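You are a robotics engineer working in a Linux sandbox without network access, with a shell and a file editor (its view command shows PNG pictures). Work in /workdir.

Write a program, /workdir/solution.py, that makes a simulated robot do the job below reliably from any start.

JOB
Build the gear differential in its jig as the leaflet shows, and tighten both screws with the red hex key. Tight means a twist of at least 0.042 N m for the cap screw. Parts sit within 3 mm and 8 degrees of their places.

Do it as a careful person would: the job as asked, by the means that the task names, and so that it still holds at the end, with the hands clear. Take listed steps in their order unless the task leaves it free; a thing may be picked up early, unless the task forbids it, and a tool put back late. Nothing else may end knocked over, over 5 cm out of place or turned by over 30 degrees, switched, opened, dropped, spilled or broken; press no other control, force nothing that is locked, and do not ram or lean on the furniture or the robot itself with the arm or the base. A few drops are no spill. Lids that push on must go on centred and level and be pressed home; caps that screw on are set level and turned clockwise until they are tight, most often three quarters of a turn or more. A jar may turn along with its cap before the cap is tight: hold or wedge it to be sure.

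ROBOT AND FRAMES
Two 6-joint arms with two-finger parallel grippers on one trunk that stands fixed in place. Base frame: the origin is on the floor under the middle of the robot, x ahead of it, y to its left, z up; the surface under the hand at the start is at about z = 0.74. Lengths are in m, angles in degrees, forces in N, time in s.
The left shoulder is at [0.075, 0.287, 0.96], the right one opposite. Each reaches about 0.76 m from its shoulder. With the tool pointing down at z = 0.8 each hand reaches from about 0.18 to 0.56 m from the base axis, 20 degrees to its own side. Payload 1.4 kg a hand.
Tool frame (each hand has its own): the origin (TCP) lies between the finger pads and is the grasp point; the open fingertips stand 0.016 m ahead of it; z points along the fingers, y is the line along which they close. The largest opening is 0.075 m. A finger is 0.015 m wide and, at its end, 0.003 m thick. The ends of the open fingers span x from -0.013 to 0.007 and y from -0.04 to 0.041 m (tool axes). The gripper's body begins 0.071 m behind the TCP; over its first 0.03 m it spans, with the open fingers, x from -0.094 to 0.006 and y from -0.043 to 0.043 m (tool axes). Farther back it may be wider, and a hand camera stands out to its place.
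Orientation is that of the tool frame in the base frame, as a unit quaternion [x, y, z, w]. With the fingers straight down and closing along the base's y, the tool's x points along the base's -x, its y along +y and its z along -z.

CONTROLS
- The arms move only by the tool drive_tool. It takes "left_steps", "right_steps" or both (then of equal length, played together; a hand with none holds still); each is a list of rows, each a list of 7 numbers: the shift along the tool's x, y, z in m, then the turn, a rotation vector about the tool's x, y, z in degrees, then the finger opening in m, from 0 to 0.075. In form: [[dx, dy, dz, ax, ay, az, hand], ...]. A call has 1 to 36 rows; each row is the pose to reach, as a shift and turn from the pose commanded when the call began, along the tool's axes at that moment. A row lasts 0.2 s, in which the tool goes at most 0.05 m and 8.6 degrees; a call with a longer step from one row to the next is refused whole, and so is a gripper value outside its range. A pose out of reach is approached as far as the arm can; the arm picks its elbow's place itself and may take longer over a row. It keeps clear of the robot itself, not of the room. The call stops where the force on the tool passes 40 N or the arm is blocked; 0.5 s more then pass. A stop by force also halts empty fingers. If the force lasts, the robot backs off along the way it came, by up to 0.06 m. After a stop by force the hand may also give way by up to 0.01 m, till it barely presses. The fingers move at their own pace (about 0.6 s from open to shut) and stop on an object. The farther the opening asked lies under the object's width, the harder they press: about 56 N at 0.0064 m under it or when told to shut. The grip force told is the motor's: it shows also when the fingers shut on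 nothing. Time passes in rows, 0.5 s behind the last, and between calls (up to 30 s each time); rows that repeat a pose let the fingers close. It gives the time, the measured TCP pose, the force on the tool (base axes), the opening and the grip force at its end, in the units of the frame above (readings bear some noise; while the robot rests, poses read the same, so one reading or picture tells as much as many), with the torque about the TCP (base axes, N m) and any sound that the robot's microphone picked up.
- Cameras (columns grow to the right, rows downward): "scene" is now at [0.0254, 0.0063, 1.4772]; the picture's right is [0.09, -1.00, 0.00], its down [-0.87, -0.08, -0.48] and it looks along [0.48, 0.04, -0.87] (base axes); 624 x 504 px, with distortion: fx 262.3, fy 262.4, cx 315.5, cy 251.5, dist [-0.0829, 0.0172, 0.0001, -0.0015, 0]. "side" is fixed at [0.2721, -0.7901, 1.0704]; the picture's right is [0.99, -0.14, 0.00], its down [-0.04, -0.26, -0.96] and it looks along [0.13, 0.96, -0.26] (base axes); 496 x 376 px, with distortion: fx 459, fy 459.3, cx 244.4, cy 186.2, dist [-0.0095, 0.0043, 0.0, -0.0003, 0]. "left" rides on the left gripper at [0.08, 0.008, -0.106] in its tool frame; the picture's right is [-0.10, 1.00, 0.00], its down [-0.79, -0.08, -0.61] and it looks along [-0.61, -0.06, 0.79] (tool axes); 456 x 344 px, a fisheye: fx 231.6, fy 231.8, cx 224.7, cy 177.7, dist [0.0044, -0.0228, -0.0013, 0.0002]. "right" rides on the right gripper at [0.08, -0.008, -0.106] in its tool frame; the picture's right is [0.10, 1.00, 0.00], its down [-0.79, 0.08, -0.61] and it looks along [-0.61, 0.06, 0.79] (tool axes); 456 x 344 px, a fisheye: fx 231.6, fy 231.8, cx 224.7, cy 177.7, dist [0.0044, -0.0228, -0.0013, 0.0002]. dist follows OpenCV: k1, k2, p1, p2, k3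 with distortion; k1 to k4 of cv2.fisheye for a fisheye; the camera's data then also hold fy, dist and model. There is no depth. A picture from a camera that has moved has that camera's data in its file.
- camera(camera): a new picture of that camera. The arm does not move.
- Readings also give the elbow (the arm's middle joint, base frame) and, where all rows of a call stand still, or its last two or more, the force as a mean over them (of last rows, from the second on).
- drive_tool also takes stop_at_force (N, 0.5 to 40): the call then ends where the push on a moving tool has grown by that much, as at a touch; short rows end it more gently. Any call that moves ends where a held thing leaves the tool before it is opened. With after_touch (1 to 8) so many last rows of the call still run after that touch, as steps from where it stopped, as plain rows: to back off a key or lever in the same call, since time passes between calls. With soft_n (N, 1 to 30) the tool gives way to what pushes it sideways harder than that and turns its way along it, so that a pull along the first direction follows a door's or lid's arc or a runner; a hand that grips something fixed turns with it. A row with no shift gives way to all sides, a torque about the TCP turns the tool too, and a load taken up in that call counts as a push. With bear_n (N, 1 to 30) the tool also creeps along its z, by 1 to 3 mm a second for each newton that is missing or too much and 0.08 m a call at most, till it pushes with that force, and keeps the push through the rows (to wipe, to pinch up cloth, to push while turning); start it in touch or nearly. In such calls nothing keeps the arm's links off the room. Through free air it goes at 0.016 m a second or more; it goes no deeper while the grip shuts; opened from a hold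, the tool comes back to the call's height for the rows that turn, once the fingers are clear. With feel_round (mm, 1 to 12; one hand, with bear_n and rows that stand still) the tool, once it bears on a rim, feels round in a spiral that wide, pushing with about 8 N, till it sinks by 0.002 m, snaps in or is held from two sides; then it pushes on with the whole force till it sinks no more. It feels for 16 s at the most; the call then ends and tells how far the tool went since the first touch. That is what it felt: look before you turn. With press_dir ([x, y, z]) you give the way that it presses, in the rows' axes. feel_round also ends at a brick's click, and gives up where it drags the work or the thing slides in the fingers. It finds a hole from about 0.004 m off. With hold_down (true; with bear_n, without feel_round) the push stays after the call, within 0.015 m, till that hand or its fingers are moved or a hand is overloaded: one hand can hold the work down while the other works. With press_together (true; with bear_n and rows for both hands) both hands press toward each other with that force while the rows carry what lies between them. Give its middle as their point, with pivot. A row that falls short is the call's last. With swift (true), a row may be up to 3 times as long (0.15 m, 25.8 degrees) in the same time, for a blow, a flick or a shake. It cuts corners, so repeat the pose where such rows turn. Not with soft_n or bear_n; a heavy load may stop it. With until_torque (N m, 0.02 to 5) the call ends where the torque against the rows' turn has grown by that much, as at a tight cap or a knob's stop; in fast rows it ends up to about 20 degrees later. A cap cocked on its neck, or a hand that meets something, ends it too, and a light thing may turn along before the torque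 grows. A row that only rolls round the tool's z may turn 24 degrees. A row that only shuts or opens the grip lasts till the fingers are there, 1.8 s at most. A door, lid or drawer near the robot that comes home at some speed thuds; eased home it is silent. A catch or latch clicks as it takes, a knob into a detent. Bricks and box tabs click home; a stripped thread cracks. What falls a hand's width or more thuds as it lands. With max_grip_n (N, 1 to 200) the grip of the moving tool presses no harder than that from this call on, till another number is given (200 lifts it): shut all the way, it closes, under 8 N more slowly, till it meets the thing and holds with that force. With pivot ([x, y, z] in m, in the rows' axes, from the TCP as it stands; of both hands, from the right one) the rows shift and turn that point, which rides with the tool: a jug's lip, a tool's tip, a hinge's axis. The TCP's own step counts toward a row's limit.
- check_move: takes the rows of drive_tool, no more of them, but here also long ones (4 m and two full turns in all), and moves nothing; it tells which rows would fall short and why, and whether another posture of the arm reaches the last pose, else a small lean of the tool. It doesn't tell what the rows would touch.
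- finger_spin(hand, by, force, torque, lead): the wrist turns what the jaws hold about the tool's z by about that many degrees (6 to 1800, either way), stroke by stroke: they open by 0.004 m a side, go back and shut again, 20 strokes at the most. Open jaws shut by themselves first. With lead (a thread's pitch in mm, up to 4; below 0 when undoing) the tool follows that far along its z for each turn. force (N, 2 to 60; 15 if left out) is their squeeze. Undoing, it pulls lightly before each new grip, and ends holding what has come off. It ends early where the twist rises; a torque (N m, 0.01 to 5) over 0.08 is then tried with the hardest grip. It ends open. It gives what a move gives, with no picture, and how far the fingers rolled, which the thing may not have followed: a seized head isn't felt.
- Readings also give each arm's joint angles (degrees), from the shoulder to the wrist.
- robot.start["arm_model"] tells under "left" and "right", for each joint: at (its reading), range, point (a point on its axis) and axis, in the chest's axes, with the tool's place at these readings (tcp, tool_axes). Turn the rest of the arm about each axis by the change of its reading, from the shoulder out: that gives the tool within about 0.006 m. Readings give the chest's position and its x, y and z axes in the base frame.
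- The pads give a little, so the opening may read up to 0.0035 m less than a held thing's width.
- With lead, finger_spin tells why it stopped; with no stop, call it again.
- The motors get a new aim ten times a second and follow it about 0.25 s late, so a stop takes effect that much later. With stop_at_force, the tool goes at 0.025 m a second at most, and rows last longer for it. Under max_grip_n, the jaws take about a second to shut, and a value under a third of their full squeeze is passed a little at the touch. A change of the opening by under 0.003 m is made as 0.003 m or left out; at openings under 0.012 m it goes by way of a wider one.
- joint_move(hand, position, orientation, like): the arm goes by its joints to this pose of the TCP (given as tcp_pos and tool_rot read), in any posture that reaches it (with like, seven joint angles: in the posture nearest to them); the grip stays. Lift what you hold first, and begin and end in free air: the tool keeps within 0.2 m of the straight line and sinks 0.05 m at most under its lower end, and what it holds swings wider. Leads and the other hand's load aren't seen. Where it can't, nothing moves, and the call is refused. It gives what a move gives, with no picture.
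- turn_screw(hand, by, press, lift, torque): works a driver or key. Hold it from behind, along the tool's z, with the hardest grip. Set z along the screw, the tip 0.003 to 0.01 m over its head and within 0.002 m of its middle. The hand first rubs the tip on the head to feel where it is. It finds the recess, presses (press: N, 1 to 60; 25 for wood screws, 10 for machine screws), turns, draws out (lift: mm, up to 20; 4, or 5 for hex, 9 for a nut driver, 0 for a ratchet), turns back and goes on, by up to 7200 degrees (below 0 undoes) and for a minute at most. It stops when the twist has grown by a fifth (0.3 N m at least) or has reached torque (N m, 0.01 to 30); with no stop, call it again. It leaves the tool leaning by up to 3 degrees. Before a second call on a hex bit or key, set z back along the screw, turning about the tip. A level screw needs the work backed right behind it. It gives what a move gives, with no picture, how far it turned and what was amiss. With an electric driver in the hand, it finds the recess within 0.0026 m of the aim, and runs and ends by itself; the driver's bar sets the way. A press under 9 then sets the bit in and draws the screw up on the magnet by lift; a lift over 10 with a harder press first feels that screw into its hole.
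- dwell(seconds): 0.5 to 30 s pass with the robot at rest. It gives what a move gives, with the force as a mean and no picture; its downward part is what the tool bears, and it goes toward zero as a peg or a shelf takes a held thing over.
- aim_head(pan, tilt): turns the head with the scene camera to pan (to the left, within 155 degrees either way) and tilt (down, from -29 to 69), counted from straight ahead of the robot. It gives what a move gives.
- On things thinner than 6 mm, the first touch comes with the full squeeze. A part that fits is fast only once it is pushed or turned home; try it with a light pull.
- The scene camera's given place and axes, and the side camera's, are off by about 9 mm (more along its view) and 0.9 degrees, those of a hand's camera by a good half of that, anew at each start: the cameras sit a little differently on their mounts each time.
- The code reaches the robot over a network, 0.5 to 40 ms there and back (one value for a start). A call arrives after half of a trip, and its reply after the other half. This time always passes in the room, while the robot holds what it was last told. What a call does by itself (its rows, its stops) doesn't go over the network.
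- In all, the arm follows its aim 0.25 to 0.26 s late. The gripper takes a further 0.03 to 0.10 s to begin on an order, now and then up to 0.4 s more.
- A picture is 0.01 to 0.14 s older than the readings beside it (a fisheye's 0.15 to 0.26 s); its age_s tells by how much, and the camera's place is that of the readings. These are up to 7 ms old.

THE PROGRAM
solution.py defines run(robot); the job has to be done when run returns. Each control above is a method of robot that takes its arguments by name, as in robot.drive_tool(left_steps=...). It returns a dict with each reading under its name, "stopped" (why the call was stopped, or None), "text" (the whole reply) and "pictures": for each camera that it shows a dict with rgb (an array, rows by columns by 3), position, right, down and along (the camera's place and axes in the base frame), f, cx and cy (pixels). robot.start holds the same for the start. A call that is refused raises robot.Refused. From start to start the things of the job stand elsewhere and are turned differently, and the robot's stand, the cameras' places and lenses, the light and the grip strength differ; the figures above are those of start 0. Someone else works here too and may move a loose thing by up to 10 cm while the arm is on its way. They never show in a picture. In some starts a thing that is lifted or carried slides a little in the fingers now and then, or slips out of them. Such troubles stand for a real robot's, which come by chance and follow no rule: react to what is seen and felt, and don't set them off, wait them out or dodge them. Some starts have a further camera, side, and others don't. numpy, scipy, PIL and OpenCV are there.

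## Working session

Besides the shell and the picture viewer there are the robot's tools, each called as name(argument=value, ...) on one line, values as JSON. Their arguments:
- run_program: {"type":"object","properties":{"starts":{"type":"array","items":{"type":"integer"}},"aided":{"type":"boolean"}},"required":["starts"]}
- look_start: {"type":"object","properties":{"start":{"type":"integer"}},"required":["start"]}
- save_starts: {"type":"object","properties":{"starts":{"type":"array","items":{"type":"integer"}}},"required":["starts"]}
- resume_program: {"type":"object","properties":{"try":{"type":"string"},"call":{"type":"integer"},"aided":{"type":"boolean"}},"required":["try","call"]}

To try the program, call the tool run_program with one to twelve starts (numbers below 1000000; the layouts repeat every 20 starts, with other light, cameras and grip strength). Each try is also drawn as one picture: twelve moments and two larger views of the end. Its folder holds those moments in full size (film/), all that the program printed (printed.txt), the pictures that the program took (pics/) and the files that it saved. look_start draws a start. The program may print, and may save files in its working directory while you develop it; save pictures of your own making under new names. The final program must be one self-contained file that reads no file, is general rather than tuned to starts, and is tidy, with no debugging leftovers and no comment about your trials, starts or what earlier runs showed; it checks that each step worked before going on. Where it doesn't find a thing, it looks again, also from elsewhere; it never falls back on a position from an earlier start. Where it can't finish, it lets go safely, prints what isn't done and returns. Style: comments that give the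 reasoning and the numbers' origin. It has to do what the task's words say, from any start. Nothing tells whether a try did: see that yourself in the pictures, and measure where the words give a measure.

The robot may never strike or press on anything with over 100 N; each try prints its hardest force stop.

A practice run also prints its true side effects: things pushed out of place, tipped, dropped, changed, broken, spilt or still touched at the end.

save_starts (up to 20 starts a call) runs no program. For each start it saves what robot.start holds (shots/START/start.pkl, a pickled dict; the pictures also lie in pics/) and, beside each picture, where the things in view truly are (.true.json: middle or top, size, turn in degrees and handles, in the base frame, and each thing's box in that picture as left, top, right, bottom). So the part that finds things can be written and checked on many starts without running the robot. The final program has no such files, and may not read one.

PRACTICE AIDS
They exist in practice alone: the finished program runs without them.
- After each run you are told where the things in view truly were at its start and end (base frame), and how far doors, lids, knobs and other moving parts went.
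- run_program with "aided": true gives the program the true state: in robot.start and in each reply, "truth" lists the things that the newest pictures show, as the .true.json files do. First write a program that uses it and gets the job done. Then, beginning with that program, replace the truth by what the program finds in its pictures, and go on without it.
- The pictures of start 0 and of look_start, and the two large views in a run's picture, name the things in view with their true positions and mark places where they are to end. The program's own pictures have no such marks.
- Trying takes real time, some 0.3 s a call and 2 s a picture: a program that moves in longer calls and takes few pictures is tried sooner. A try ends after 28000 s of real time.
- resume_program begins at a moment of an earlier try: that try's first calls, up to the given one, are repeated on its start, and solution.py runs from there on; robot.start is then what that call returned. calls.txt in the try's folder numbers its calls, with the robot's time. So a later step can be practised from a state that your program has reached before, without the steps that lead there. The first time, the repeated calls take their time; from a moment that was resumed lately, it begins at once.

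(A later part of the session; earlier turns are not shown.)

```bash
cd /workdir && cat src/d_view.py src/e_world.py
```

```text
# ---------------------------------------------------------------------------- pictures and fitting

class View:
    """A picture with its lens and the best known place of its camera (columns right, down, along)."""

    def __init__(self, pic):
        self.rgb = pic["rgb"]
        self.f, self.c = np.array([pic["f"], pic.get("fy", pic["f"])]), np.array([pic["cx"], pic["cy"]])
        self.k = np.array(pic.get("dist", np.zeros(5)), float)
        self.fisheye = pic.get("model") == "fisheye"
        U, _, Vt = np.linalg.svd(np.array([pic["right"], pic["down"], pic["along"]], float).T)
        self.told = frame(pic["position"], U @ Vt)
        self.T = self.told.copy()
        self.free = np.ones(self.rgb.shape[:2], np.uint8)
        self.own = []
        self.gain = np.ones(3, np.float32)
        self.cache = {}

    def bend(self, a):
        """Picture radius (in focal lengths) of a ray at the angle `a` from the optical axis."""
        k = self.k
        if self.fisheye:
            s = a * a
            return a * (1 + s * (k[0] + s * (k[1] + s * (k[2] + s * k[3]))))
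        r = np.tan(np.minimum(a, 1.15))
        return r * (1 + r * r * (k[0] + r * r * k[1]))

    def project(self, pts):
        p = (pts - self.T[:3, 3]) @ self.T[:3, :3]
        r = np.hypot(p[..., 0], p[..., 1]) + 1e-12
        return p[..., :2] * (self.bend(np.minimum(np.arctan2(r, p[..., 2]), 1.5)) / r)[..., None] * self.f + self.c

    def rays(self, px):
        m = (np.asarray(px, float) - self.c) / self.f
        r = np.hypot(m[..., 0], m[..., 1]) + 1e-12
        table = np.linspace(0, 1.5 if self.fisheye else 1.15, 300)
        a = np.interp(r, self.bend(table), table)
        return np.concatenate([m * (np.sin(a) / r)[..., None], np.cos(a)[..., None]], -1) @ self.T[:3, :3].T

    def on_plane(self, px, z):
        d = self.rays(px)
        return self.T[:3, 3] + d * ((z - self.T[2, 3]) / np.minimum(d[..., 2], -0.02))[..., None]

    def usable(self, px):
        h, w = self.free.shape
        x, y = np.rint(px[..., 0]).astype(int), np.rint(px[..., 1]).astype(int)
        return (x > 2) & (x < w - 3) & (y > 2) & (y < h - 3) & (self.free[y.clip(0, h - 1), x.clip(0, w - 1)] > 0)

    def balance(self):
        """Scales the channels so that the table looks like WOOD, whatever the light and exposure."""
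        h, w = self.free.shape
        px = np.stack(np.meshgrid(np.arange(10, w - 10, 5), np.arange(5, h - 10, 5)), -1).reshape(-1, 2)
        c = self.rgb[px[:, 1], px[:, 0]].astype(float) + 1
        warm = np.log(c[:, 0] / c[:, 2])
        wood = (warm > 0.2) & (warm < 0.9) & (c[:, 0] > 60) & (c[:, 1] > 0.7 * c[:, 0]) & self.usable(px)
        if wood.sum() > 50:
            self.gain = (WOOD / np.median(c[wood], 0)).astype(np.float32)
        self.cache = {}

    def smooth(self, blur):
        if blur not in self.cache:
            self.cache[blur] = cv2.GaussianBlur(self.rgb * self.gain, (0, 0), blur)
        return self.cache[blur]

    def sample(self, px, blur=0.6):
        grid = px.reshape(-1, px.shape[-2], 2).astype(np.float32)
        return cv2.remap(self.smooth(blur), grid, None, cv2.INTER_CUBIC if blur < 1 else cv2.INTER_LINEAR,
                         borderMode=cv2.BORDER_REPLICATE).reshape(px.shape[:-1] + (3,))


class Edges:
    """The edges of one thing that a view should show, with the colour step expected across each."""

    def __init__(self, view, thing, others=(), most=400):
        self.view, self.thing = view, thing
        eye = view.T[:3, 3]
        pts, tan, owner = thing.shape.outline(apply(inv(thing.T), eye))
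        pts, tan = apply(thing.T, pts), tan @ thing.T[:3, :3].T
        px = view.project(pts)
        way = view.project(pts + 1e-5 * tan) - px
        # An edge seen nearly end-on tells nothing.
        ok = np.flatnonzero(view.usable(px) & (norm(way, axis=1) * norm(pts - eye, axis=1) > 0.3e-5 * view.f[0]))
        if len(ok) > 2 * most:
            ok = ok[np.linspace(0, len(ok) - 1, 2 * most).astype(int)]
        pts, px, owner, n = pts[ok], px[ok], owner[ok], unit(way[ok] * 1e3)[:, ::-1] * [1, -1]
        scene = [thing] + [t for t in list(others) + view.own if t.name != thing.name]
        probes = view.rays(px[:, None] + np.array([-1.8, -0.15, 0.15, 1.8])[:, None] * n[:, None])
        depth, colour, which = (a.reshape((len(px), 4) + a.shape[1:]) for a in trace(scene, eye, probes.reshape(-1, 3)))
        step = colour[:, 2] - colour[:, 1]
        size = norm(step, axis=1)
        off = depth[:, 1:3] - norm(pts - eye, axis=1)[:, None]
        ok = (np.abs(off.min(1)) < 3.5 * MM) & (size > 25) & (which[:, 1:3] == 0).any(1)
        # Two edges closer than the lens's blur push each other's peaks apart, so they count less.
        crowd = (norm(colour[:, 0] - colour[:, 1], axis=1) + norm(colour[:, 3] - colour[:, 2], axis=1)) / (size + 1)
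        self.pts, self.px, self.n, self.owner = pts[ok], px[ok], n[ok], owner[ok]
        self.step, self.size, self.clean = unit(step[ok]), size[ok], 1 / (1 + 3 * crowd[ok] ** 2)
        self.rim = (which[ok, 1] != which[ok, 2])
        self.flow = np.stack([view.project(self.pts + 1e-5 * a) - self.px for a in np.eye(3)], -1) / 1e-5

    def motion(self, about):
        """Pixels moved (N x 2 x 6) for a shift of the thing and a turn about the point `about`."""
        return np.concatenate([self.flow, np.cross((self.pts - about)[:, None], self.flow)], -1)

    def response(self, px, blur):
        """From about -1 to 1: how well the picture shows each edge at the pixels `px` (... x N x 2)."""
        d = self.n * max(1.2, blur)
        change = self.view.sample(px + d, blur) - self.view.sample(px - d, blur)
        fit = (change * self.step).sum(-1)
        return np.tanh(fit / (0.3 * self.size + 8)) * np.abs(fit) / (norm(change, axis=-1) + 3)

    def measure(self, reach):
        """How far across each edge the picture shows it (pixels), and how much to trust that."""
        s = np.arange(-reach - 1, reach + 1.01, 0.5)
        line = self.view.sample(self.px[:, None] + s[:, None] * self.n[:, None])
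        change = line[:, 2:] - line[:, :-2]
        fit = (change * self.step[:, None]).sum(-1)
        a, b, c = fit[:, :-2], fit[:, 1:-1], fit[:, 2:]
        good = np.tanh(b / (0.15 * self.size[:, None] + 4)) * (b / (norm(change[:, 1:-1], axis=-1) + 1)) ** 2
        good = good * ((b >= a) & (b > c) & (b > 3))
        i = (good * np.exp(-0.5 * (s[2:-2] / reach) ** 2)).argmax(1)
        j = np.arange(len(i))
        a, b, c = a[j, i], b[j, i], c[j, i]
        return s[2:-2][i] + 0.25 * ((a - c) / np.minimum(a - 2 * b + c, -1e-6)).clip(-1, 1), good[j, i] * self.clean


EDGE_NOISE = 0.6  # pixels; wider than one edge point's scatter, as neighbouring points share their errors


def solve(J, r, w, info, pull, width):
    """Robust least squares for J d = r with a prior (information `info`, centred on `pull`)."""
    d = np.zeros(J.shape[1])
    for scale in (width, width, width * 0.6, width * 0.4, width * 0.25, 0, 0):
        k = w / (1 + ((r - J @ d) / max(scale, 0.5)) ** 2) ** 2 / EDGE_NOISE ** 2
        H = J.T @ (J * k[:, None]) + info
        d = np.linalg.solve(H, J.T @ (k * r) + info @ pull)
    return d, H


def search(sets, motions, cov, rounds=5, count=400):
    """The offset, within about two deviations `cov` of none, at which the edges match best."""
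    rng = np.random.default_rng(0)
    root = np.linalg.cholesky(cov)
    picks = [np.linspace(0, len(e.px) - 1, min(len(e.px), 90)).astype(int) for e in sets]
    thin = []
    for e, k in zip(sets, picks):
        t = object.__new__(Edges)
        t.view, t.px, t.n, t.step, t.size = e.view, e.px[k], e.n[k], e.step[k], e.size[k]
        thin.append(t)
    flows = [m[k] @ root for m, k in zip(motions, picks)]
    reach = math.sqrt(np.mean(np.concatenate([(f ** 2).sum((1, 2)) for f in flows])))
    best, width = np.zeros((1, len(cov))), 1.1
    for _ in range(rounds):
        z = np.r_[best, best[rng.integers(len(best), size=count)] + width * rng.standard_normal((count, len(cov)))]
        blur = min((1, 2, 3, 5, 8), key=lambda b: abs(b - 0.35 * width * reach))
        score = sum(t.response(t.px + np.moveaxis(f @ z.T, -1, 0), blur).sum(1) for t, f in zip(thin, flows))
        score = score / sum(len(k) for k in picks) - 0.004 * (z ** 2).sum(1)
        best, width = z[np.argsort(-score)[:12]], width * 0.5
    return root @ best[0]


def spread(mm, degrees):
    return np.diag(np.r_[np.broadcast_to(mm, 3) * MM, np.broadcast_to(degrees, 3) * RAD] ** 2)


def agreement(sets):
    """The share of the expected edges that the picture shows within about a pixel."""
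    total = hits = 0
    for e in (e for e in sets if len(e.px)):
        r, w = e.measure(2)
        total += e.clean.sum()
        hits += (np.minimum(w * 1.6, e.clean) * np.exp(-(r / 1.1) ** 4)).sum()
    return hits / (total + 2)


def locate_camera(view, marks, others, cov):
    """Moves the view's camera, from a guess with the covariance `cov`, to where the `marks` fit."""
    guess, info = view.T.copy(), np.linalg.inv(cov)
    wide = cov[3:, 3:].trace() + cov[:3, :3].trace() / 0.04 > 0.014 ** 2
    H, sets = info, []
    for reach in (None, 5, 3, 2) if wide else (4, 2):
        sets = [e for e in (Edges(view, t, others) for t in marks) if len(e.px) > 5]
        if not sets:
            return 0.0, cov
        motions = [-e.motion(view.T[:3, 3]) for e in sets]
        if reach is None:
            d = search(sets, motions, cov, 6, 600)
        else:
            J = np.concatenate([np.einsum("ni,nij->nj", e.n, m) for e, m in zip(sets, motions)])
            r, w = (np.concatenate(a) for a in zip(*(e.measure(reach) for e in sets)))
            d, H = solve(J, r, w, info, gap(guess, view.T), reach)
        view.T = nudge(view.T, d)
    for e in sets:
        e.px = view.project(e.pts)
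    return agreement(sets), np.linalg.inv(H)


def fit_thing(thing, views, others, cov, reaches=(None, 3, 2, 2), extra=None):
    """Moves `thing`, from a guess whose centre and turn have the covariance `cov`, to where the views show it.

    Returns the share of its edges that the views show there and the covariance that is left.
    """
    pivot = frame(thing.shape.mid)
    guess, info = thing.T @ pivot, np.linalg.inv(cov)
    H, sets = info, []
    for reach in reaches:
        sets = [e for e in (Edges(v, thing, others) for v in views) if len(e.px) > 3]
        if not sets:
            return 0.0, cov
        now = thing.T @ pivot
        motions = [e.motion(now[:3, 3]) for e in sets]
        if reach is None:
            d = search(sets, motions, cov, 4, 200)
        else:
            J = np.concatenate([np.einsum("ni,nij->nj", e.n, m) for e, m in zip(sets, motions)])
            r, w = (np.concatenate(a) for a in zip(*(e.measure(reach) for e in sets)))
            d, H = solve(J, r, w, info, gap(guess, now), reach)
        thing.T = nudge(now, d) @ inv(pivot)
    for e, m in zip(sets, motions):
        e.px = e.px + m @ d
    return agreement(sets), np.linalg.inv(H)


# ---------------------------------------------------------------------------- where things truly are

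class Arm:
    """One arm's readings, and the corrections that turn them into true places.

    The corrections are joint offsets (0-5), the shoulder's place (6-11), the camera's seat (12-17), sag under
    the arm's weight (18-21) and a slack (22-27) for the rest, which holds near the present pose only.
    """

    SLACK = np.r_[[0.8 * MM] * 3, [0.15 * RAD] * 3]
    DOUBT = np.r_[[2.5 * RAD] * 6, [10 * MM] * 3, [0.3 * RAD] * 3, 4 * MM, 3 * MM, 6 * MM, [0.35 * RAD] * 3,
                  [0.8 * RAD] * 4, SLACK]

    def __init__(self, start, name):
        self.name, self.chain, self.fix = name, Chain(start, name), np.zeros(len(self.DOUBT))
        self.fix[18:22] = np.array([0.4, 0, 0.4, 1.0]) * RAD  # the usual sag of a level link
        self.opening = self.fingers = None
        self.read(start)
        self.seat = inv(self.chain.fk(self.q)) @ View(start["pictures"][name]).told

    def read(self, reply):
        told = frame(reply[self.name + "_tcp_pos"], Rotation.from_quat(reply[self.name + "_tool_rot"]).as_matrix())
        joints = self.chain.joints(reply[self.name + "_joint angles"])
        # The joint readings are rounded to 0.1 degree, 0.7 mm at the tool; the tool's place is read more finely.
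        J, weight = self.chain.jacobian(joints), np.diag([1e4] * 3 + [5e2] * 3)
        self.q = joints + np.linalg.lstsq(np.r_[weight @ J, 2e3 * np.eye(6)],
                                          np.r_[weight @ gap(told, self.chain.fk(joints)), np.zeros(6)], rcond=None)[0]
        self.force = np.array(reply[self.name + "_ft_force"])
        self.torque = np.array(reply[self.name + "_wrist_torque"])  #dev
        opening = reply[self.name + "_opening"]
        if self.opening is None or abs(opening - self.opening) > 0.15 * MM:
            self.opening, self.fingers = opening, finger_shape(opening)

    def bend(self, q, fix):
        fore, pitch = math.sin(q[1] + q[2] - self.chain.crank), q[1] + q[2] + q[3]
        return fix[:6] + [0, fix[18] * math.sin(q[1]) + fix[19] * fore, fix[20] * fore,
                          fix[21] * math.sin(pitch), 0.7 * fix[21] * math.sin(q[4]) * math.cos(pitch), 0]

    def stand(self, fix):
        return nudge(frame(self.chain.base), fix[6:12]) @ frame(-self.chain.base)

    def tool(self, q=None, fix=None):
        q, fix = self.q if q is None else q, self.fix if fix is None else fix
        return nudge(self.stand(fix) @ self.chain.fk(q + self.bend(q, fix)), fix[22:])

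    def eye(self, fix=None):
        """The camera in the tool's frame."""
        return self.seat @ nudge(np.eye(4), (self.fix if fix is None else fix)[12:18])

    def joints_for(self, T, margin=3 * RAD):
        """The readings at which the tool is truly at T; None if they are not well within the arm's range."""
        q = self.chain.ik(inv(self.stand(self.fix)) @ nudge(T, -self.fix[22:]))
        if q is None:
            return None
        q = q - self.bend(q - self.bend(q, self.fix), self.fix)
        # Near the stretched elbow small steps of the tool need large ones of the joints.
        fine = (q > self.chain.lo + margin).all() and (q < self.chain.hi - margin).all() and q[2] > self.chain.crank + 4 * margin
        return q if fine else None

    def leverage(self, about, camera=False):
        """How each correction shifts (at the point `about`) and turns what rides on the tool or on the camera."""
        def pose(fix):
            return self.tool(fix=fix) @ self.eye(fix) if camera else self.tool(fix=fix)
        T = pose(self.fix)
        steps = np.array([pose(self.fix + 1e-6 * e) for e in np.eye(len(self.fix))]) @ inv(T) - np.eye(4)
        return np.r_[(steps[:, :3] @ np.r_[about, 1]).T, steps[:, (2, 0, 1), (1, 2, 0)].T] / 1e-6

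    def body(self, T=None, fingers=None):
        T = self.tool() if T is None else T
        return [Thing(self.name + " fingers", fingers or self.fingers, T), Thing(self.name + " palm", PALM, T),
                Thing(self.name + " lens", LENS, T @ self.seat)]


class World:
    """The arms' corrections and the things' places, estimated together by a Kalman filter.

    The jig defines the frame. Every picture measures things against its camera, so what counts for a fit, the
    place of one thing against another, is known far better than the readings alone would tell.
    """

    def __init__(self, arms, names):
        self.arms, self.things, self.grips, self.slot = arms, {}, {}, {}
        n = 0
        for name, size in [(a.name, len(a.fix)) for a in arms] + [(name, 6) for name in names]:
            self.slot[name], n = slice(n, n + size), n + size
        self.P = np.zeros((n, n))
        for arm in arms:
            self.P[self.slot[arm.name], self.slot[arm.name]] = np.diag(arm.DOUBT ** 2)

    def put(self, thing, cov, arm=None):
        """Starts a thing afresh at its present place, in `arm`'s fingers if given; `cov` is in the base's axes."""
        s, turn = self.slot[thing.name], np.kron(np.eye(2), thing.T[:3, :3])
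        self.P[s], self.P[:, s] = 0, 0
        self.P[s, s] = turn.T @ cov @ turn
        self.things[thing.name] = thing
        self.grips.pop(thing.name, None)
        if arm:
            self.grips[thing.name] = arm, inv(arm.tool()) @ thing.T

    def loosen(self, thing, cov):
        s, turn = self.slot[thing.name], np.kron(np.eye(2), thing.T[:3, :3])
        self.P[s, s] += turn.T @ cov @ turn

    def forget(self, name):
        self.things.pop(name, None)
        self.grips.pop(name, None)

    def held(self, arm):
        return next((self.things[name] for name, (a, _) in self.grips.items() if a is arm), None)

    def shake(self, arm):
        """Widens the doubt about an arm's joint offsets and slack, so that a picture can set them right again."""
        s = self.slot[arm.name]
        self.P[s, s] += np.diag(np.r_[[0.8 * RAD] * 6, np.zeros(16), [4 * MM] * 3, [RAD] * 3] ** 2)

    def state(self):
        return self.P.copy(), [arm.fix.copy() for arm in self.arms], [t.T for t in self.things.values()], dict(self.grips)

    def restore(self, state):
        self.P, fixes, places, self.grips = state
        for arm, fix in zip(self.arms, fixes):
            arm.fix = fix
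        for thing, T in zip(self.things.values(), places):
            thing.T = T

    def read(self, reply):
        for arm in self.arms:
            before = arm.q
            arm.read(reply)
            way = np.abs(arm.q - before) @ [1, 1, 1, 0.6, 0.6, 0.3]
            # The slack is forgotten over some 25 degrees of joint travel, and play shows at the least movement.
            keep = math.exp(-way / (25 * RAD) - 0.02 * min(1, way / (0.7 * RAD)))
            s = slice(self.slot[arm.name].stop - 6, self.slot[arm.name].stop)
            arm.fix[22:] *= keep
            self.P[s] *= keep
            self.P[:, s] *= keep
            self.P[s, s] += np.diag(arm.SLACK ** 2) * (1 - keep ** 2)
        self.carry()

    def carry(self):
        for name, (arm, grip) in self.grips.items():
            self.things[name].T = arm.tool() @ grip

    def correct(self, A, S, found, left):
        """Takes in that the quantity A x, of covariance S, was `found`, with the covariance `left`."""
        K = self.P @ A.T @ np.linalg.inv(S)
        self.P -= K @ (S - left) @ K.T
        x = K @ found
        for arm in self.arms:
            arm.fix += x[self.slot[arm.name]]
        for name, thing in self.things.items():
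            mid = frame(thing.shape.mid)
            step = mid @ nudge(np.eye(4), x[self.slot[name]]) @ inv(mid)
            thing.T = thing.T @ step
            if name in self.grips:
                self.grips[name] = self.grips[name][0], self.grips[name][1] @ step
        self.carry()

    def leverage(self, thing, about):
        """How the state shifts (at the point `about`) and turns a thing."""
        A = np.zeros((6, len(self.P)))
        if thing.name in self.slot:
            R = thing.T[:3, :3]
            A[:, self.slot[thing.name]] = np.block([[R, np.cross(R.T, about - thing.centre()).T], [0 * R, R]])
        arm = self.grips[thing.name][0] if thing.name in self.grips else next(
            (a for a in self.arms if thing.name == a.name + " fingers"), None)
        if arm:
            A[:, self.slot[arm.name]] = arm.leverage(about)
        return A

    def scene(self, arm):
        """Everything that `arm`'s camera can see or that can hide something from it."""
        return list(self.things.values()) + [t for a in self.arms for t in a.body()[:1 if a is arm else 3]]

    def orient(self, arm, view, marks):
        """Finds the camera roughly from all marks at once, while its place is too vague for any single one."""
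        A = np.zeros((6, len(self.P)))
        A[:, self.slot[arm.name]] = arm.leverage(view.T[:3, 3], True)
        S = A @ self.P @ A.T
        if S[3:, 3:].trace() < (0.8 * RAD) ** 2:
            return True
        if locate_camera(view, marks, self.scene(arm), S)[0] < 0.4:
            return False
        noise = spread(3, 0.6)
        self.correct(A, S + noise, gap(view.T, arm.tool() @ arm.eye()), 0 * S)
        return True

    def measure(self, arm, view, thing, need):
        """Fits one thing in a picture and takes that in if at least the share `need` of its edges shows.

        Returns that share, or None if too little of the thing can be seen from there to tell.
        """
        view.T, scene, centre = arm.tool() @ arm.eye(), self.scene(arm), thing.centre()
        ray = centre - view.T[:3, 3]
        if unit(ray) @ view.T[:3, 2] < 0.25:
            return None
        edges = Edges(view, thing, scene)
        if edges.clean.sum() < 10:
            return None
        A = self.leverage(thing, centre)
        A[:, self.slot[arm.name]] -= arm.leverage(centre, True)
        # Blur and glare move outlines by some tenths of a pixel: that mostly looks like another distance.
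        pixel, size = norm(ray) / view.f[0], 2 * edges.px.std(0).max() + 3
        S = A @ self.P @ A.T + spread(0.12 * pixel / MM, 0.25 / size / RAD)
        S[:3, :3] += np.outer(ray, ray) * (0.3 / size) ** 2
        flow = edges.motion(centre)
        vague = math.sqrt(np.einsum("nij,jk,nik->", flow, S, flow) / len(flow))
        trial = thing.at(thing.T)
        score, left = fit_thing(trial, [view], scene, S, (None, 3, 2, 2) if vague > 2 else (3, 2))
        mid = frame(thing.shape.mid)
        found = gap(trial.T @ mid, thing.T @ mid)
        self.last = found, vague, found @ np.linalg.solve(S, found)  #dev
        if score >= need:
            self.correct(A, S, found, left)
            view.T = arm.tool() @ arm.eye()
        return score
```

```bash
cd /workdir && cat src/f_motion.py
```

```text
# ---------------------------------------------------------------------------- moving

class Trouble(Exception):
    """A step did not work out."""


def between(A, B, f):
    return nudge(A, gap(B, A) * f)


def lifted(T, by):
    """T moved by a vector, or straight up by a number."""
    return frame(T[:3, 3] + (by * Z if np.isscalar(by) else by), T[:3, :3])


def turned(T, point, angle):
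    """T turned about the vertical through a point."""
    return frame(point, rz(angle)) @ frame(-point) @ T


def heading(T):
    return math.atan2(T[1, 0], T[0, 0])


class Hand(Arm):
    """Drives one arm against its friction.

    A joint stays put until its command is about BAND ahead, then follows that far behind. So the command leads
    each joint by its band while it is to move, and returns to the joint afterwards.
    """

    BAND = np.array([0.3, 1.9, 0.85, 1.1, 0.9, 0.7]) * RAD
    STIFFNESS = np.array([80, 80, 80, 10, 10, 10])  # N m per radian, from pressing on the table
    SCATTER = np.array([0.06, 0.25, 0.4, 0.15, 0.1, 0.1]) * RAD  # of a small step, as the joint breaks free

    def __init__(self, robot, name):
        super().__init__(robot.start, name)
        self.robot, self.world = robot, None
        self.hold, self.unsure = None, False  # how it holds a part, and whether that needs a second look
        self.aim, self.exact, self.jaws = self.chain.fk(self.q), False, min(self.opening, 0.075)
        # Friction differs from arm to arm, so these are learnt as it moves, for either way round: the lead
        # while gliding, and the lead that breaks a joint free in a short or a long kick.
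        self.band = np.array([self.BAND * 0.85] * 2)
        self.stiction = np.array([[self.BAND * 1.35] * 2, [self.BAND * [1.5, 0.9, 1, 1, 1, 1]] * 2])

    def call(self, control, **arguments):
        try:
            reply = getattr(self.robot, control)(**arguments)
        except self.robot.Refused as refusal:
            raise Trouble(str(refusal))
        self.world.read(reply)
        return reply

    def resync(self):
        """Makes the commanded pose known again, after a stop or a control that chose its own way. Free air only."""
        for rise in (0, 0.004, 0.01):
            T = lifted(self.chain.fk(self.q), rise)
            try:
                self.call("joint_move", hand=self.name, position=T[:3, 3].tolist(), like=self.chain.reading(self.q),
                          orientation=Rotation.from_matrix(T[:3, :3]).as_quat().tolist())
                self.aim, self.exact = T, True
                return
            except Trouble:
                continue

    def play(self, commands):
        """Runs rows through these commanded joints. Returns the last reply."""
        poses = [self.aim]
        for q in commands:
            T, last = self.chain.fk(np.clip(q, self.chain.lo + 0.003, self.chain.hi - 0.003)), poses[-1]
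            step = gap(T, last)
            n = math.ceil(max(norm(step[:3]) / 0.048, norm(step[3:]) / (8.3 * RAD), 1e-9))
            poses += [between(last, T, (i + 1) / n) for i in range(n)]
        for first in range(0, len(poses) - 1, 36):
            part = [inv(poses[first]) @ T for T in poses[first + 1:first + 37]]
            rows = [[*D[:3, 3], *(rotvec(D) / RAD), self.jaws] for D in part]
            reply = self.call("drive_tool", **{self.name + "_steps": np.array(rows).tolist()})
            if reply["stopped"] or "out of reach" in reply["text"]:
                self.aim, self.exact = self.chain.fk(self.q), False
                raise Trouble(reply["stopped"] or f"the {self.name} arm fell short")
        self.aim = poses[-1]
        return reply

    def lead(self, q, force, tip):
        """How far the command must lie beyond the joints q to exert `force` at the point `tip` of the tool."""
        T, pts, axes = self.chain.links(q)
        return np.cross(axes, apply(T, tip) - pts) @ force / self.STIFFNESS

    def follow(self, poses):
        """The joints for a row of true poses."""
        path = [self.joints_for(T, 1.5 * RAD) for T in poses]
        if any(q is None for q in path):
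            raise Trouble(f"the {self.name} arm can't reach there")

    def line(self, goal):
        """True poses along the straight line from here to `goal`."""
        start = self.tool()
        step = gap(goal, start)
        n = math.ceil(max(norm(step[:3]) / 0.008, norm(step[3:]) / (4 * RAD), 1e-9))
        return [between(start, goal, (i + 1) / n) for i in range(n)]

    def paced(self, path, pace):
        """The joint path from the present pose, cut into rows of `pace` metres that start and end gently."""
        path = np.array([self.q] + list(path))
        poses = [self.chain.fk(q) for q in path]
        steps = np.array([gap(b, a) for a, b in zip(poses, poses[1:])])
        length = np.r_[0, np.cumsum(np.maximum(norm(steps[:, :3], axis=1), 0.3 * norm(steps[:, 3:], axis=1)) + 1e-9)]
        n = math.ceil(length[-1] / pace)
        speed = np.minimum(1, np.minimum(np.arange(1, n + 3), np.arange(n + 2, 0, -1)) / 2.5) if n > 1 else np.ones(1)
        marks = np.r_[0, np.cumsum(speed)] / speed.sum() * length[-1]
        return np.array([np.interp(marks, length, column) for column in path.T]).T

    def led(self, path):
        """The commands that take the joints along a path (after its first point) in spite of their friction."""
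        way = np.clip(np.diff(path, axis=0) / (0.04 * RAD), -1, 1)
        return path[1:] + way * np.where(way > 0, self.band[1], self.band[0])

    def glide(self, path, pace=0.03, free=True):
        """Follows a joint path and comes to rest, so that a picture taken next is a still one."""
        path = self.paced(path, pace)
        commands = list(self.led(path))
        reply = self.play(commands + commands[-1:] * 2 + [path[-1]])
        if self.exact and free:
            last = path[-1] - path[max(0, len(path) - 5)]
            which = (last > 0).astype(int), range(6)
            clear = (np.abs(last) > 0.5 * RAD) & (last * (path[-1] - path[-2]) > 0.03 * RAD * np.abs(last))
            self.band[which] += 0.5 * np.clip((path[-1] - self.q) * np.sign(last), -0.8 * RAD, 0.8 * RAD) * clear
            self.band = np.clip(self.band, 0.3 * self.BAND, 1.8 * self.BAND)
        if (np.abs(self.q - path[-1]) > self.BAND + 1.2 * RAD).any():
            print("glide off", self.name, (self.q - path[-1]) / RAD, reply["stopped"], reply["text"][:200].split("left_tcp")[0])  #dev
        return reply

    def slide(self, goal, pace=0.02, free=True):
        return self.glide(self.follow(self.line(goal)), pace, free)

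    def withdraw(self, goal):
        """Slides toward `goal` as far as the arm can."""
        poses = list(itertools.takewhile(lambda T: self.joints_for(T, 1.5 * RAD) is not None, self.line(goal)))
        if poses:
            self.glide(self.follow(poses), 0.01, False)

    def inch(self, step):
        """Turns joints by small amounts, each with a short kick that barely breaks it free."""
        before, long = self.q, (np.abs(step) > 0.7 * RAD) | (np.arange(6) == 0)
        which, gain = (long.astype(int), (step > 0).astype(int), range(6)), np.where(long, 1.0, 0.5)
        kick, rows = np.sign(step) * self.stiction[which] + step / gain, np.where(long, 3, 1)
        self.play([before + np.where(rows > i, kick, step) for i in range(rows[step != 0].max() + 2)])
        short = np.abs(step) - np.sign(step) * (self.q - before)
        self.stiction[which] += 0.5 * np.clip(short / gain, -0.4 * RAD, 0.4 * RAD)
        self.stiction = np.clip(self.stiction, 0.5 * self.BAND, 2.4 * self.BAND)

    def settle(self, goal, point, allow, tries=8):
        """Brings the tool to the true pose `goal` within `allow` (shift at `point`, turn; base axes).

        Each round uses only the joints whose gain outweighs their scatter. Returns whether it got there.
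        """
        for _ in range(tries):
            T = self.tool()
            tip = apply(inv(goal), point)
            error = np.r_[point - apply(T, tip), gap(goal, T)[3:]] / allow
            if np.abs(error).max() < 1 or _ == tries - 1: print("  settle", _, (error * allow * SC).round(2))  #dev
            if np.abs(error).max() < 1:
                return True
            J = self.chain.jacobian(self.q)
            J[:3] += np.cross(J[3:].T, apply(T, tip) - T[:3, 3]).T
            J, best = J / allow[:, None], (3 * norm(error) ** 2, None)
            for choice in range(1, 64):
                used = np.array([choice >> j & 1 for j in range(6)], bool)
                step = np.zeros(6)
                step[used] = np.linalg.solve(J[:, used].T @ J[:, used] + np.eye(used.sum()) * (0.2 / RAD) ** 2, J[:, used].T @ error)
                cost = 3 * norm(error - J @ step) ** 2 + ((J * self.SCATTER)[:, used] ** 2).sum()
                if cost < best[0]:
                    best = cost, step
            if best[0] > 2.7 * norm(error) ** 2:
                print("  settle gives up", _, (error * allow * SC).round(2))  #dev
                break
            self.inch(best[1])
        return False

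    def downward(self, point):
        """How a point that rides on the tool moves as the shoulder joint alone turns by a radian."""
        _, pts, axes = self.chain.links(self.q)
        return np.cross(axes[1], point - pts[1])

    def touch_down(self, point, depth, force):
        """Lowers a point on the tool by `depth` and bears on with `force`.

        Joints that start together break free at different moments, which sends the tool a millimetre astray.
        The shoulder alone keeps to its arc.
        """
        q, tip = self.q, apply(inv(self.tool()), point)
        step = np.eye(6)[1] * (self.band[1, 1] - depth / self.downward(point)[2])
        self.play([q + step + self.lead(q, -push * Z, tip) for push in (force / 3, force)])

    def press_round(self, T, point, start, end, force):
        """Turns the tool round the vertical through a point on it, bearing down there.

        The angles count from the pose T. Whatever the tool is now off that way is made up for as it goes.
        """
        share = np.linspace(0, 1, 2 + int(abs(end - start) / (6.7 * RAD)))
        path, tip = self.follow(turned(T, point, start + (end - start) * f) for f in share), apply(inv(T), point)
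        path += np.outer(1 - share, self.q - path[0])
        commands = [command + self.lead(q, -force * Z, tip) for q, command in zip(path[1:], self.led(path))]
        self.play(commands + commands[-1:])

    def grip(self, opening, force=200, wait=5):
        self.jaws = opening
        return self.call("drive_tool", **{self.name + "_steps": [[0, 0, 0, 0, 0, 0, opening]] * wait}, max_grip_n=force)
```

```bash
cd /workdir && cat src/g_cell.py src/i_stock.py
```

```text
# ---------------------------------------------------------------------------- the work place

KIND = {"jig": "jig", "gear board": "gear board", "flange board": "flange board", "case": "case", "lower sun": "sun",
        "cross": "cross", "upper sun": "sun", "gasket": "gasket", "ring": "ring", "first screw": "screw",
        "second screw": "screw", "key": "key", "bearing": "bearing", "cup": "cup"}
MARKS = ("jig", "gear board", "flange board")
FIRM = 0.42  # share of its edges that a thing must show for a picture to be steadied by it
LIMB = 0.045  # half the thickness of an arm's links


def pointing(p, roll=0.0, pitch=0.0, side=0.0):
    """A tool frame at p with the fingers down, rolled about the vertical, then leaned (degrees)."""
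    return frame(p, rz(roll * RAD) @ rx(side * RAD) @ ry((180 - pitch) * RAD))


def bearing(hand, point):
    """The direction of a point from an arm's shoulder, in degrees."""
    return math.atan2(*(point - hand.chain.base)[1::-1]) / RAD


def apart(a, b, far=0.04):
    """The gap between two things; gaps over `far` are given as `far`."""
    if norm(a.centre() - b.centre()) > a.shape.radius + b.shape.radius + far:
        return far
    for one, other in ((a, b), (b, a)):
        pts = apply(inv(other.T) @ one.T, one.shape.skin)
        pts = pts[((pts > other.shape.lo - far) & (pts < other.shape.hi + far)).all(1)]
        if len(pts):
            far = min(far, other.shape.distance(pts).min())
    return far


def mean(scores):
    return sum(scores.values()) / max(1, len(scores))


def lowest(thing):
    return (thing.shape.skin @ thing.T[2, :3]).min() + thing.T[2, 3]


class Cell:
    """Both hands in their surroundings: looking, and getting about without touching anything."""

    def __init__(self, robot):
        self.robot, self.rng, self.walls = robot, np.random.default_rng(0), []
        self.left, self.right = self.hands = Hand(robot, "left"), Hand(robot, "right")
        self.world = self.left.world = self.right.world = World(self.hands, KIND)
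        self.things = self.world.things
        self.firm = list(MARKS)  # things whose places can be trusted to steady a picture

    def other(self, hand):
        return self.left if hand is self.right else self.right

    def picture(self, hand):
        view = View(self.robot.camera(camera=hand.name)["pictures"][hand.name])
        view.T = hand.tool() @ hand.eye()
        # The gripper's rails hide all below a third of a focal length; the lens's circle ends at 0.98.
        y, x = np.indices(view.free.shape)
        view.free[(y > view.c[1] + 0.3 * view.f[1]) | (np.hypot(x - view.c[0], y - view.c[1]) > 0.96 * view.f[0])] = 0
        view.balance()
        return view

    def steady(self, hand, view, firm):
        """Finds a picture's camera by firm things. Returns the share of its edges that each visible one shows."""
        view.T, scores = hand.tool() @ hand.eye(), {}
        if self.world.orient(hand, view, firm):
            for thing in firm:
                self.world.last = None  #dev
                scores[thing.name] = self.world.measure(hand, view, thing, FIRM)
                view.last[thing.name] = self.world.last  #dev
        return {name: score for name, score in scores.items() if score is not None}

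    def look(self, hand, *wanted):
        """Takes a picture, finds its camera by the firm things, then measures the wanted ones. Returns the view."""
        view, world = self.picture(hand), self.world
        eye = world.slot[hand.name].start + 12
        if world.P.diagonal()[eye:eye + 3].max() > (0.6 * MM) ** 2 and not world.held(hand):
            world.measure(hand, view, hand.body()[0], 0.4)
        away = {self.things[name]: norm(self.things[name].centre() - view.T[:3, 3]) for name in self.firm}
        firm = [t for t in away if t not in wanted and (t.name in MARKS or away[t] < 0.26)]
        firm.sort(key=lambda t: away[t] / math.sqrt(t.shape.radius))
        view.last = {}  #dev
        before, scores = world.state(), self.steady(hand, view, firm)
        # A poor match may mean that the arm is farther off than was thought, so it gets a wider search.
        if mean(scores) < 0.55:
            first = world.state()
            world.restore(before)
            world.shake(hand)
            wider = self.steady(hand, view, firm)
            print("   relocate", scores and round(mean(scores), 2), round(mean(wider), 2))  #dev
            if mean(wider) > max(FIRM, mean(scores) + 0.1):
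                scores = wider
            else:
                world.restore(first)
        view.scores, view.steady = scores, max(scores.values(), default=0) >= FIRM
        # The boards lie loose, so one that fails to match where the jig does may have been pushed.
        for board in (t for t in firm if scores.get(t.name, 1) < 0.25 and t.name in MARKS and scores.get("jig", 0) > 0.55):
            before = world.state()
            world.loosen(board, spread([10, 10, 0], [0, 0, 5]))
            if (world.measure(hand, view, board, 0.6) or 0) < 0.6:
                world.restore(before)
            else: print("   BOARD MOVED", board.name, world.last[0] * SC)  #dev
        for thing in wanted:
            world.last = None  #dev
            scores[thing.name] = world.measure(hand, view, thing, 0.28 if view.steady else 0.5)
            view.last[thing.name] = world.last  #dev
        view.T, view.own, view.cache = hand.tool() @ hand.eye(), world.scene(hand)[len(self.things):], {}
        dev_look(self, hand, view, wanted)  #dev
        return view

    def limbs(self, hand, q):
        pts = hand.chain.links(q + hand.bend(q, hand.fix))[1]
        pts[0] = pts[0] - 0.16 * Z  # the shoulder stands on a post
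        return np.concatenate([np.linspace(pts[i], pts[i + 1], n) for i, n in ((0, 4), (1, 6), (2, 6), (3, 2))])

    def room(self, hand, q, fingers=None, load=None, skip=(), far=0.04):
        """The least gap between the arm at the joints q, with `load` (a thing and its grip), and all else."""
        T, other = hand.tool(q), self.other(hand)
        own = hand.body(T, fingers) + ([load[0].at(T @ load[1])] if load else [])
        rest = [t for t in self.things.values() if t.name not in skip and t.name != own[-1].name] + self.walls
        if "flange board" in self.things and "key" not in self.things:
            rest.append(Thing("key", KEY_ROOM, self.things["flange board"].T))
        limbs = self.limbs(hand, q)
        far = min([far] + [lowest(t) - TABLE for t in own] + [t.distance(limbs).min() - LIMB for t in self.walls]
                  + [t.distance(limbs[:7]).min() - LIMB for t in own])
        if other.name not in skip:
            theirs, body = self.limbs(other, other.q), other.body()
            # The robot refuses to come near itself, so the arms keep a further 15 mm apart.
            far = min([far + 0.015, norm(limbs[:, None] - theirs, axis=2).min() - 2 * LIMB]
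                      + [t.distance(limbs).min() - LIMB for t in body] + [t.distance(theirs).min() - LIMB for t in own]
                      + [apart(a, b, far + 0.015) for a in own for b in body]) - 0.015
        for a in own:
            for b in rest:
                far = apart(a, b, far)
        return far

    def load(self, hand):
        thing = self.world.held(hand)
        return thing and (thing, self.world.grips[thing.name][1])

    def raised(self, hand, q, height):
        """Joints for the pose at q lifted by `height`, drawn in toward the shoulder as far as the reach needs."""
        T = hand.tool(q)
        inward = unit((hand.chain.base - T[:3, 3]) * [1, 1, 0])
        tries = (hand.joints_for(lifted(T, height * (Z + k * inward)), 1.5 * RAD) for k in (0, 0.25, 0.5, 1))
        return next((found for found in tries if found is not None), None)

    def route(self, hand, goal):
        """A joint path to the joints `goal` that keeps 25 mm from everything, or as much as its ends allow; or None.

        It also keeps 60 mm over the table, above any part that is not where it was last seen.
        """
        load = self.load(hand)
        fingers = None if load else finger_shape(max(hand.opening, hand.jaws))
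        ends = [min(0.025, self.room(hand, q, fingers, load)) for q in (hand.q, goal)]
        places = [hand.tool(q)[:3, 3] for q in (hand.q, goal)]
        ceiling = TABLE + 0.06 + max(0.016, places[0][2] - lowest(load[0]) if load else 0)

        def spare(corners, least):
            worst, path = 1.0, []
            for a, b in zip(corners, corners[1:]):
                path += list(np.linspace(a, b, 2 + int(np.abs(b - a) @ [1, 1, 1, 0.6, 0.6, 0.4] / (3 * RAD)))[1:])
            for i in self.rng.permutation(len(path)):
                p = hand.tool(path[i])[:3, 3]
                need = min([0.025] + [end - 0.003 + 0.25 * norm(p - place) for end, place in zip(ends, places)])
                height = min([ceiling] + [place[2] - 0.003 + 0.5 * norm((p - place)[:2]) for place in places])
                worst = min(worst, self.room(hand, path[i], fingers, load, far=0.026) - need, (p[2] - height) / 3)
                if worst < least:
                    break
            return worst, path

        best = -1.0, None
        heights = [(0, 0), (0.04, 0), (0, 0.04), (0.04, 0.04), (0.08, 0.04), (0.04, 0.08), (0.09, 0.09), (0.14, 0.14)]
        for i, (up, down) in enumerate(heights + list(self.rng.uniform(0, 0.14, (40, 2)))):
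            corners = [hand.q, self.raised(hand, hand.q, up), self.raised(hand, goal, down), goal]
            if i >= len(heights):
                corners.insert(2, hand.joints_for(pointing(self.rng.uniform([0.2, -0.15, 0.92], [0.42, 0.15, 1.05])
                                                           + hand.chain.base[1] * Y, self.rng.uniform(-60, 60))))
            best = max(best, spare([q for q in corners if q is not None], best[0]), key=lambda found: found[0])
            if best[0] >= 0:
                break
        if best[0] < 0: print("route", hand.name, i, round(best[0] * 1e3, 1), np.round(ends, 3))  #dev
        return best[1] if best[0] > -0.012 else None

    def travel(self, hand, goal, must=True):
        """Takes the hand through free air to the true pose `goal`. Returns whether there was a way."""
        if not hand.exact:
            hand.resync()
        path = self.route(hand, hand.follow([goal])[0])
        if path:
            hand.glide(path, 0.03 if self.world.held(hand) else 0.04)
        elif must:
            raise Trouble(f"the {hand.name} arm has no free way")
        return bool(path)

    def park(self, hand):
        place = pointing([0.25, math.copysign(0.42, hand.chain.base[1]), 0.98])
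        if norm(hand.tool()[:3, 3] - place[:3, 3]) > 0.04:
            self.travel(hand, place)

    def behold(self, hand, point, course, slope, distance, *wanted, across=0.0):
        """Looks at `point` from about that distance, along a ray of about that course and slope from the vertical.

        The point comes to lie 22 degrees above the picture's middle, clear of the fingers; `across` is the tangent
        of an angle by which it, and the ray, go to the side. Returns the view in a list, which is empty if there is
        no such view or its camera's place stays unknown.
        """
        eye = hand.eye()
        ray = eye[:3, :3] @ unit([across, -0.4, 1])
        changes = itertools.product(range(-120, 121, 20), range(-30, 31, 10), (0, 0.025, 0.05, 0.09), (0, -20, 20))
        blocks = [t for t in [*self.things.values(), *self.other(hand).body()] if t.distance(point) > 0.025]
        refusals = 0
        for turn, lean, farther, side in sorted(changes, key=lambda c: norm(np.array(c) / [40, 15, 0.03, 15])):
            T = pointing(point, course + turn, slope + lean - 15, side) @ frame(-eye[:3, 3] - ray * (distance + farther))
            q, camera = hand.joints_for(T, 6 * RAD), apply(T, eye[:3, 3])
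            if (q is not None and refusals < 3 and q[3] > 0
                    and self.room(hand, q, SHAPES["open"], self.load(hand), far=0.025) >= 0.025
                    and trace(blocks, camera, unit(point - camera)[None])[0][0] > distance + farther - 0.03):
                hand.jaws = hand.jaws if self.world.held(hand) else 0.075
                self.dbg = turn, lean, farther, side, (q / RAD).round()  #dev
                if not self.travel(hand, T, False):
                    refusals += 1
                    continue
                view = self.look(hand, *wanted)
                return [view] if view.steady else []
        return []


# ---------------------------------------------------------------------------- keeping track of the parts

# Where each hand looks round its board, mirrored for the right one: offset (m), course, slope, distance.
SURVEY = ((0, -0.07, -10, 15, 0.27), (0.09, -0.05, -45, 25, 0.23), (-0.09, -0.05, -80, 15, 0.23),
          (-0.08, 0.09, 20, 5, 0.23), (0.07, 0.09, 50, 25, 0.23))
WIDER = ((0, -0.17, -60, 20, 0.22), (0.13, -0.17, -30, 25, 0.22), (-0.11, -0.14, -110, 15, 0.22), (0.14, 0.04, 0, 25, 0.2),
         (0, 0.16, 70, 20, 0.22), (-0.12, 0.05, 80, 10, 0.2), (0, 0, 40, 20, 0.2))
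PRESENT = 0.2  # share of its edges that a part shows at its place; where it is not, less than 0.11 seem to show


class Stock(Cell):
    """Finds the fixtures and the parts, and finds parts again that have been moved or dropped."""

    def __init__(self, robot):
        super().__init__(robot)
        self.table, self.last_seen, self.sightings = None, {}, {}

    def find_furniture(self):
        for hand in self.hands:
            self.park(hand)
        for pan, tilt in ((0, 60), (0, 52), (15, 66), (-15, 56)):
            self.left.call("aim_head", pan=pan, tilt=tilt)
            self.left.call("dwell", seconds=0.6)
            view = View(self.robot.camera(camera="scene")["pictures"]["scene"])
            view.balance()
            try:
                level(view, furniture(view)[1][1:])
                self.table, (jig, *boards), self.walls = furniture(view)
                break
            except Trouble as trouble:
                print(trouble)
        else:
            raise Trouble("the jig and the boards were not found")
        self.world.put(jig, spread(0.001, 0.001))
        for board in boards:
            self.world.put(board, spread([4, 4, 0.1], [0.02, 0.02, 2]))
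        # The jig sets the frame, so the head camera's error, some 12 mm and a degree, is now the arms'.
        common = np.zeros((len(self.world.P), 6))
        for hand in self.hands:
            start = self.world.slot[hand.name].start + 6
            common[start:start + 6] = np.block([[np.eye(3), np.cross(np.eye(3), hand.chain.base - jig.centre()).T],
                                                [np.zeros((3, 3)), np.eye(3)]])
        self.world.P += common @ spread([12, 12, 0], [0, 0, 1.5]) @ common.T

    def survey(self, stations):
        """Views over the table with both hands."""
        views = []
        for hand, side in ((self.left, 1), (self.right, -1)):
            board = max(MARKS[1:], key=lambda name: side * self.things[name].T[1, 3])
            self.park(self.other(hand))
            for x, y, course, slope, distance in stations:
                point = self.things[board].T[:3, 3] + [x, side * y, 0.008]
                views += self.behold(hand, point, side * course, slope, distance)
        self.park(self.right)
        # The first pictures were taken while the boards' places were still vague.
        for view in views:
            before = view.T
            locate_camera(view, [self.things[name] for name in MARKS], self.walls, spread(2, 0.5))
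            view.own, view.cache = [t.at(view.T @ inv(before) @ t.T) for t in view.own], {}
        return views

    def seek(self, names, views, *area):
        """Enters those of the named parts that the views show. Returns the merit of each that was found."""
        others = self.walls + [t for t in self.things.values() if t.name not in MARKS + tuple(names)]
        finder, merits = Finder(views, [self.things[name] for name in MARKS], others, self.table, *area), {}
        for kind in LOOKS:
            wanted = [name for name in KIND if name in names and KIND[name] == kind]
            found = finder.find(kind, len(wanted)) if wanted else []
            # Of the two suns, the one that is more head up goes in first.
            for name, (merit, thing, cov) in zip(wanted, sorted(found, key=lambda fit: -fit[1].T[2, 2])):
                name = wanted[-1] if kind == "sun" and thing.T[2, 2] < -0.5 and wanted[-1] not in merits and len(found) == 1 else name
                self.world.put(Thing(name, thing.shape, thing.T), cov + spread(0.5, 0.7))
                merits[name], self.last_seen[name], self.sightings[name] = merit, thing.centre(), views
                dev_thing(self, name, "found %.2f" % merit)  #dev
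        for view in views:
            view.cache = {}
        return merits

    def take_stock(self):
        self.find_furniture()
        views = []
        for stations in (SURVEY, WIDER):
            views += self.survey(stations)
            self.seek([name for name in KIND if name not in self.things], views)
            if len(self.things) == len(KIND):
                break

    def look_round(self, point, turns, slope, distance, *wanted):
        """Views of a point with the nearer hand, from bearings turned by `turns` from the arm's own."""
        hand = min(self.hands, key=lambda h: norm(h.chain.base - point))
        self.park(self.other(hand))
        return sum((self.behold(hand, point, bearing(hand, point) + turn, slope, distance, *wanted) for turn in turns), [])

    def hunt(self, name):
        """Looks for a part that is not at its place: nearby first, then all over the table."""
        self.world.forget(name)
        if name in self.last_seen:
            point = np.r_[self.last_seen[name][:2], TABLE + 0.01]
            views = self.look_round(point, (70, 25, -25, -70), 12, 0.25)
            if self.seek([name], views, point, 0.16).get(name, 0) > 0.6:
                return
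            self.world.forget(name)
        views = []
        for stations in (SURVEY, WIDER):
            views += self.survey(stations)
            if self.seek([name], views):
                return
        raise Trouble(f"the {name} was not found")

    def study(self, name):
        """Finds a loose part's exact pose in close views."""
        for _ in range(3):
            if name not in self.things:
                self.hunt(name)
            thing = self.things[name]
            point = thing.centre()
            views = self.look_round(point, (-55, 55, 0), 25, 0.18, thing)
            score = max([view.scores.get(name) or 0 for view in views], default=0)
            if score > PRESENT:
                older = [view for view in self.sightings.get(name, ()) if view.usable(view.project(point))]
                views += sorted(older, key=lambda view: norm(view.T[:3, 3] - point))[:2]
            # The search by silhouette knows only parts that lie low, not those on the assembly.
            if lowest(thing) < TABLE + 0.024 and self.seek([name], views, point, 0.018) or score > 2 * PRESENT:
                return self.things[name]
            self.world.forget(name)
        raise Trouble(f"the {name} can't be made out")
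```

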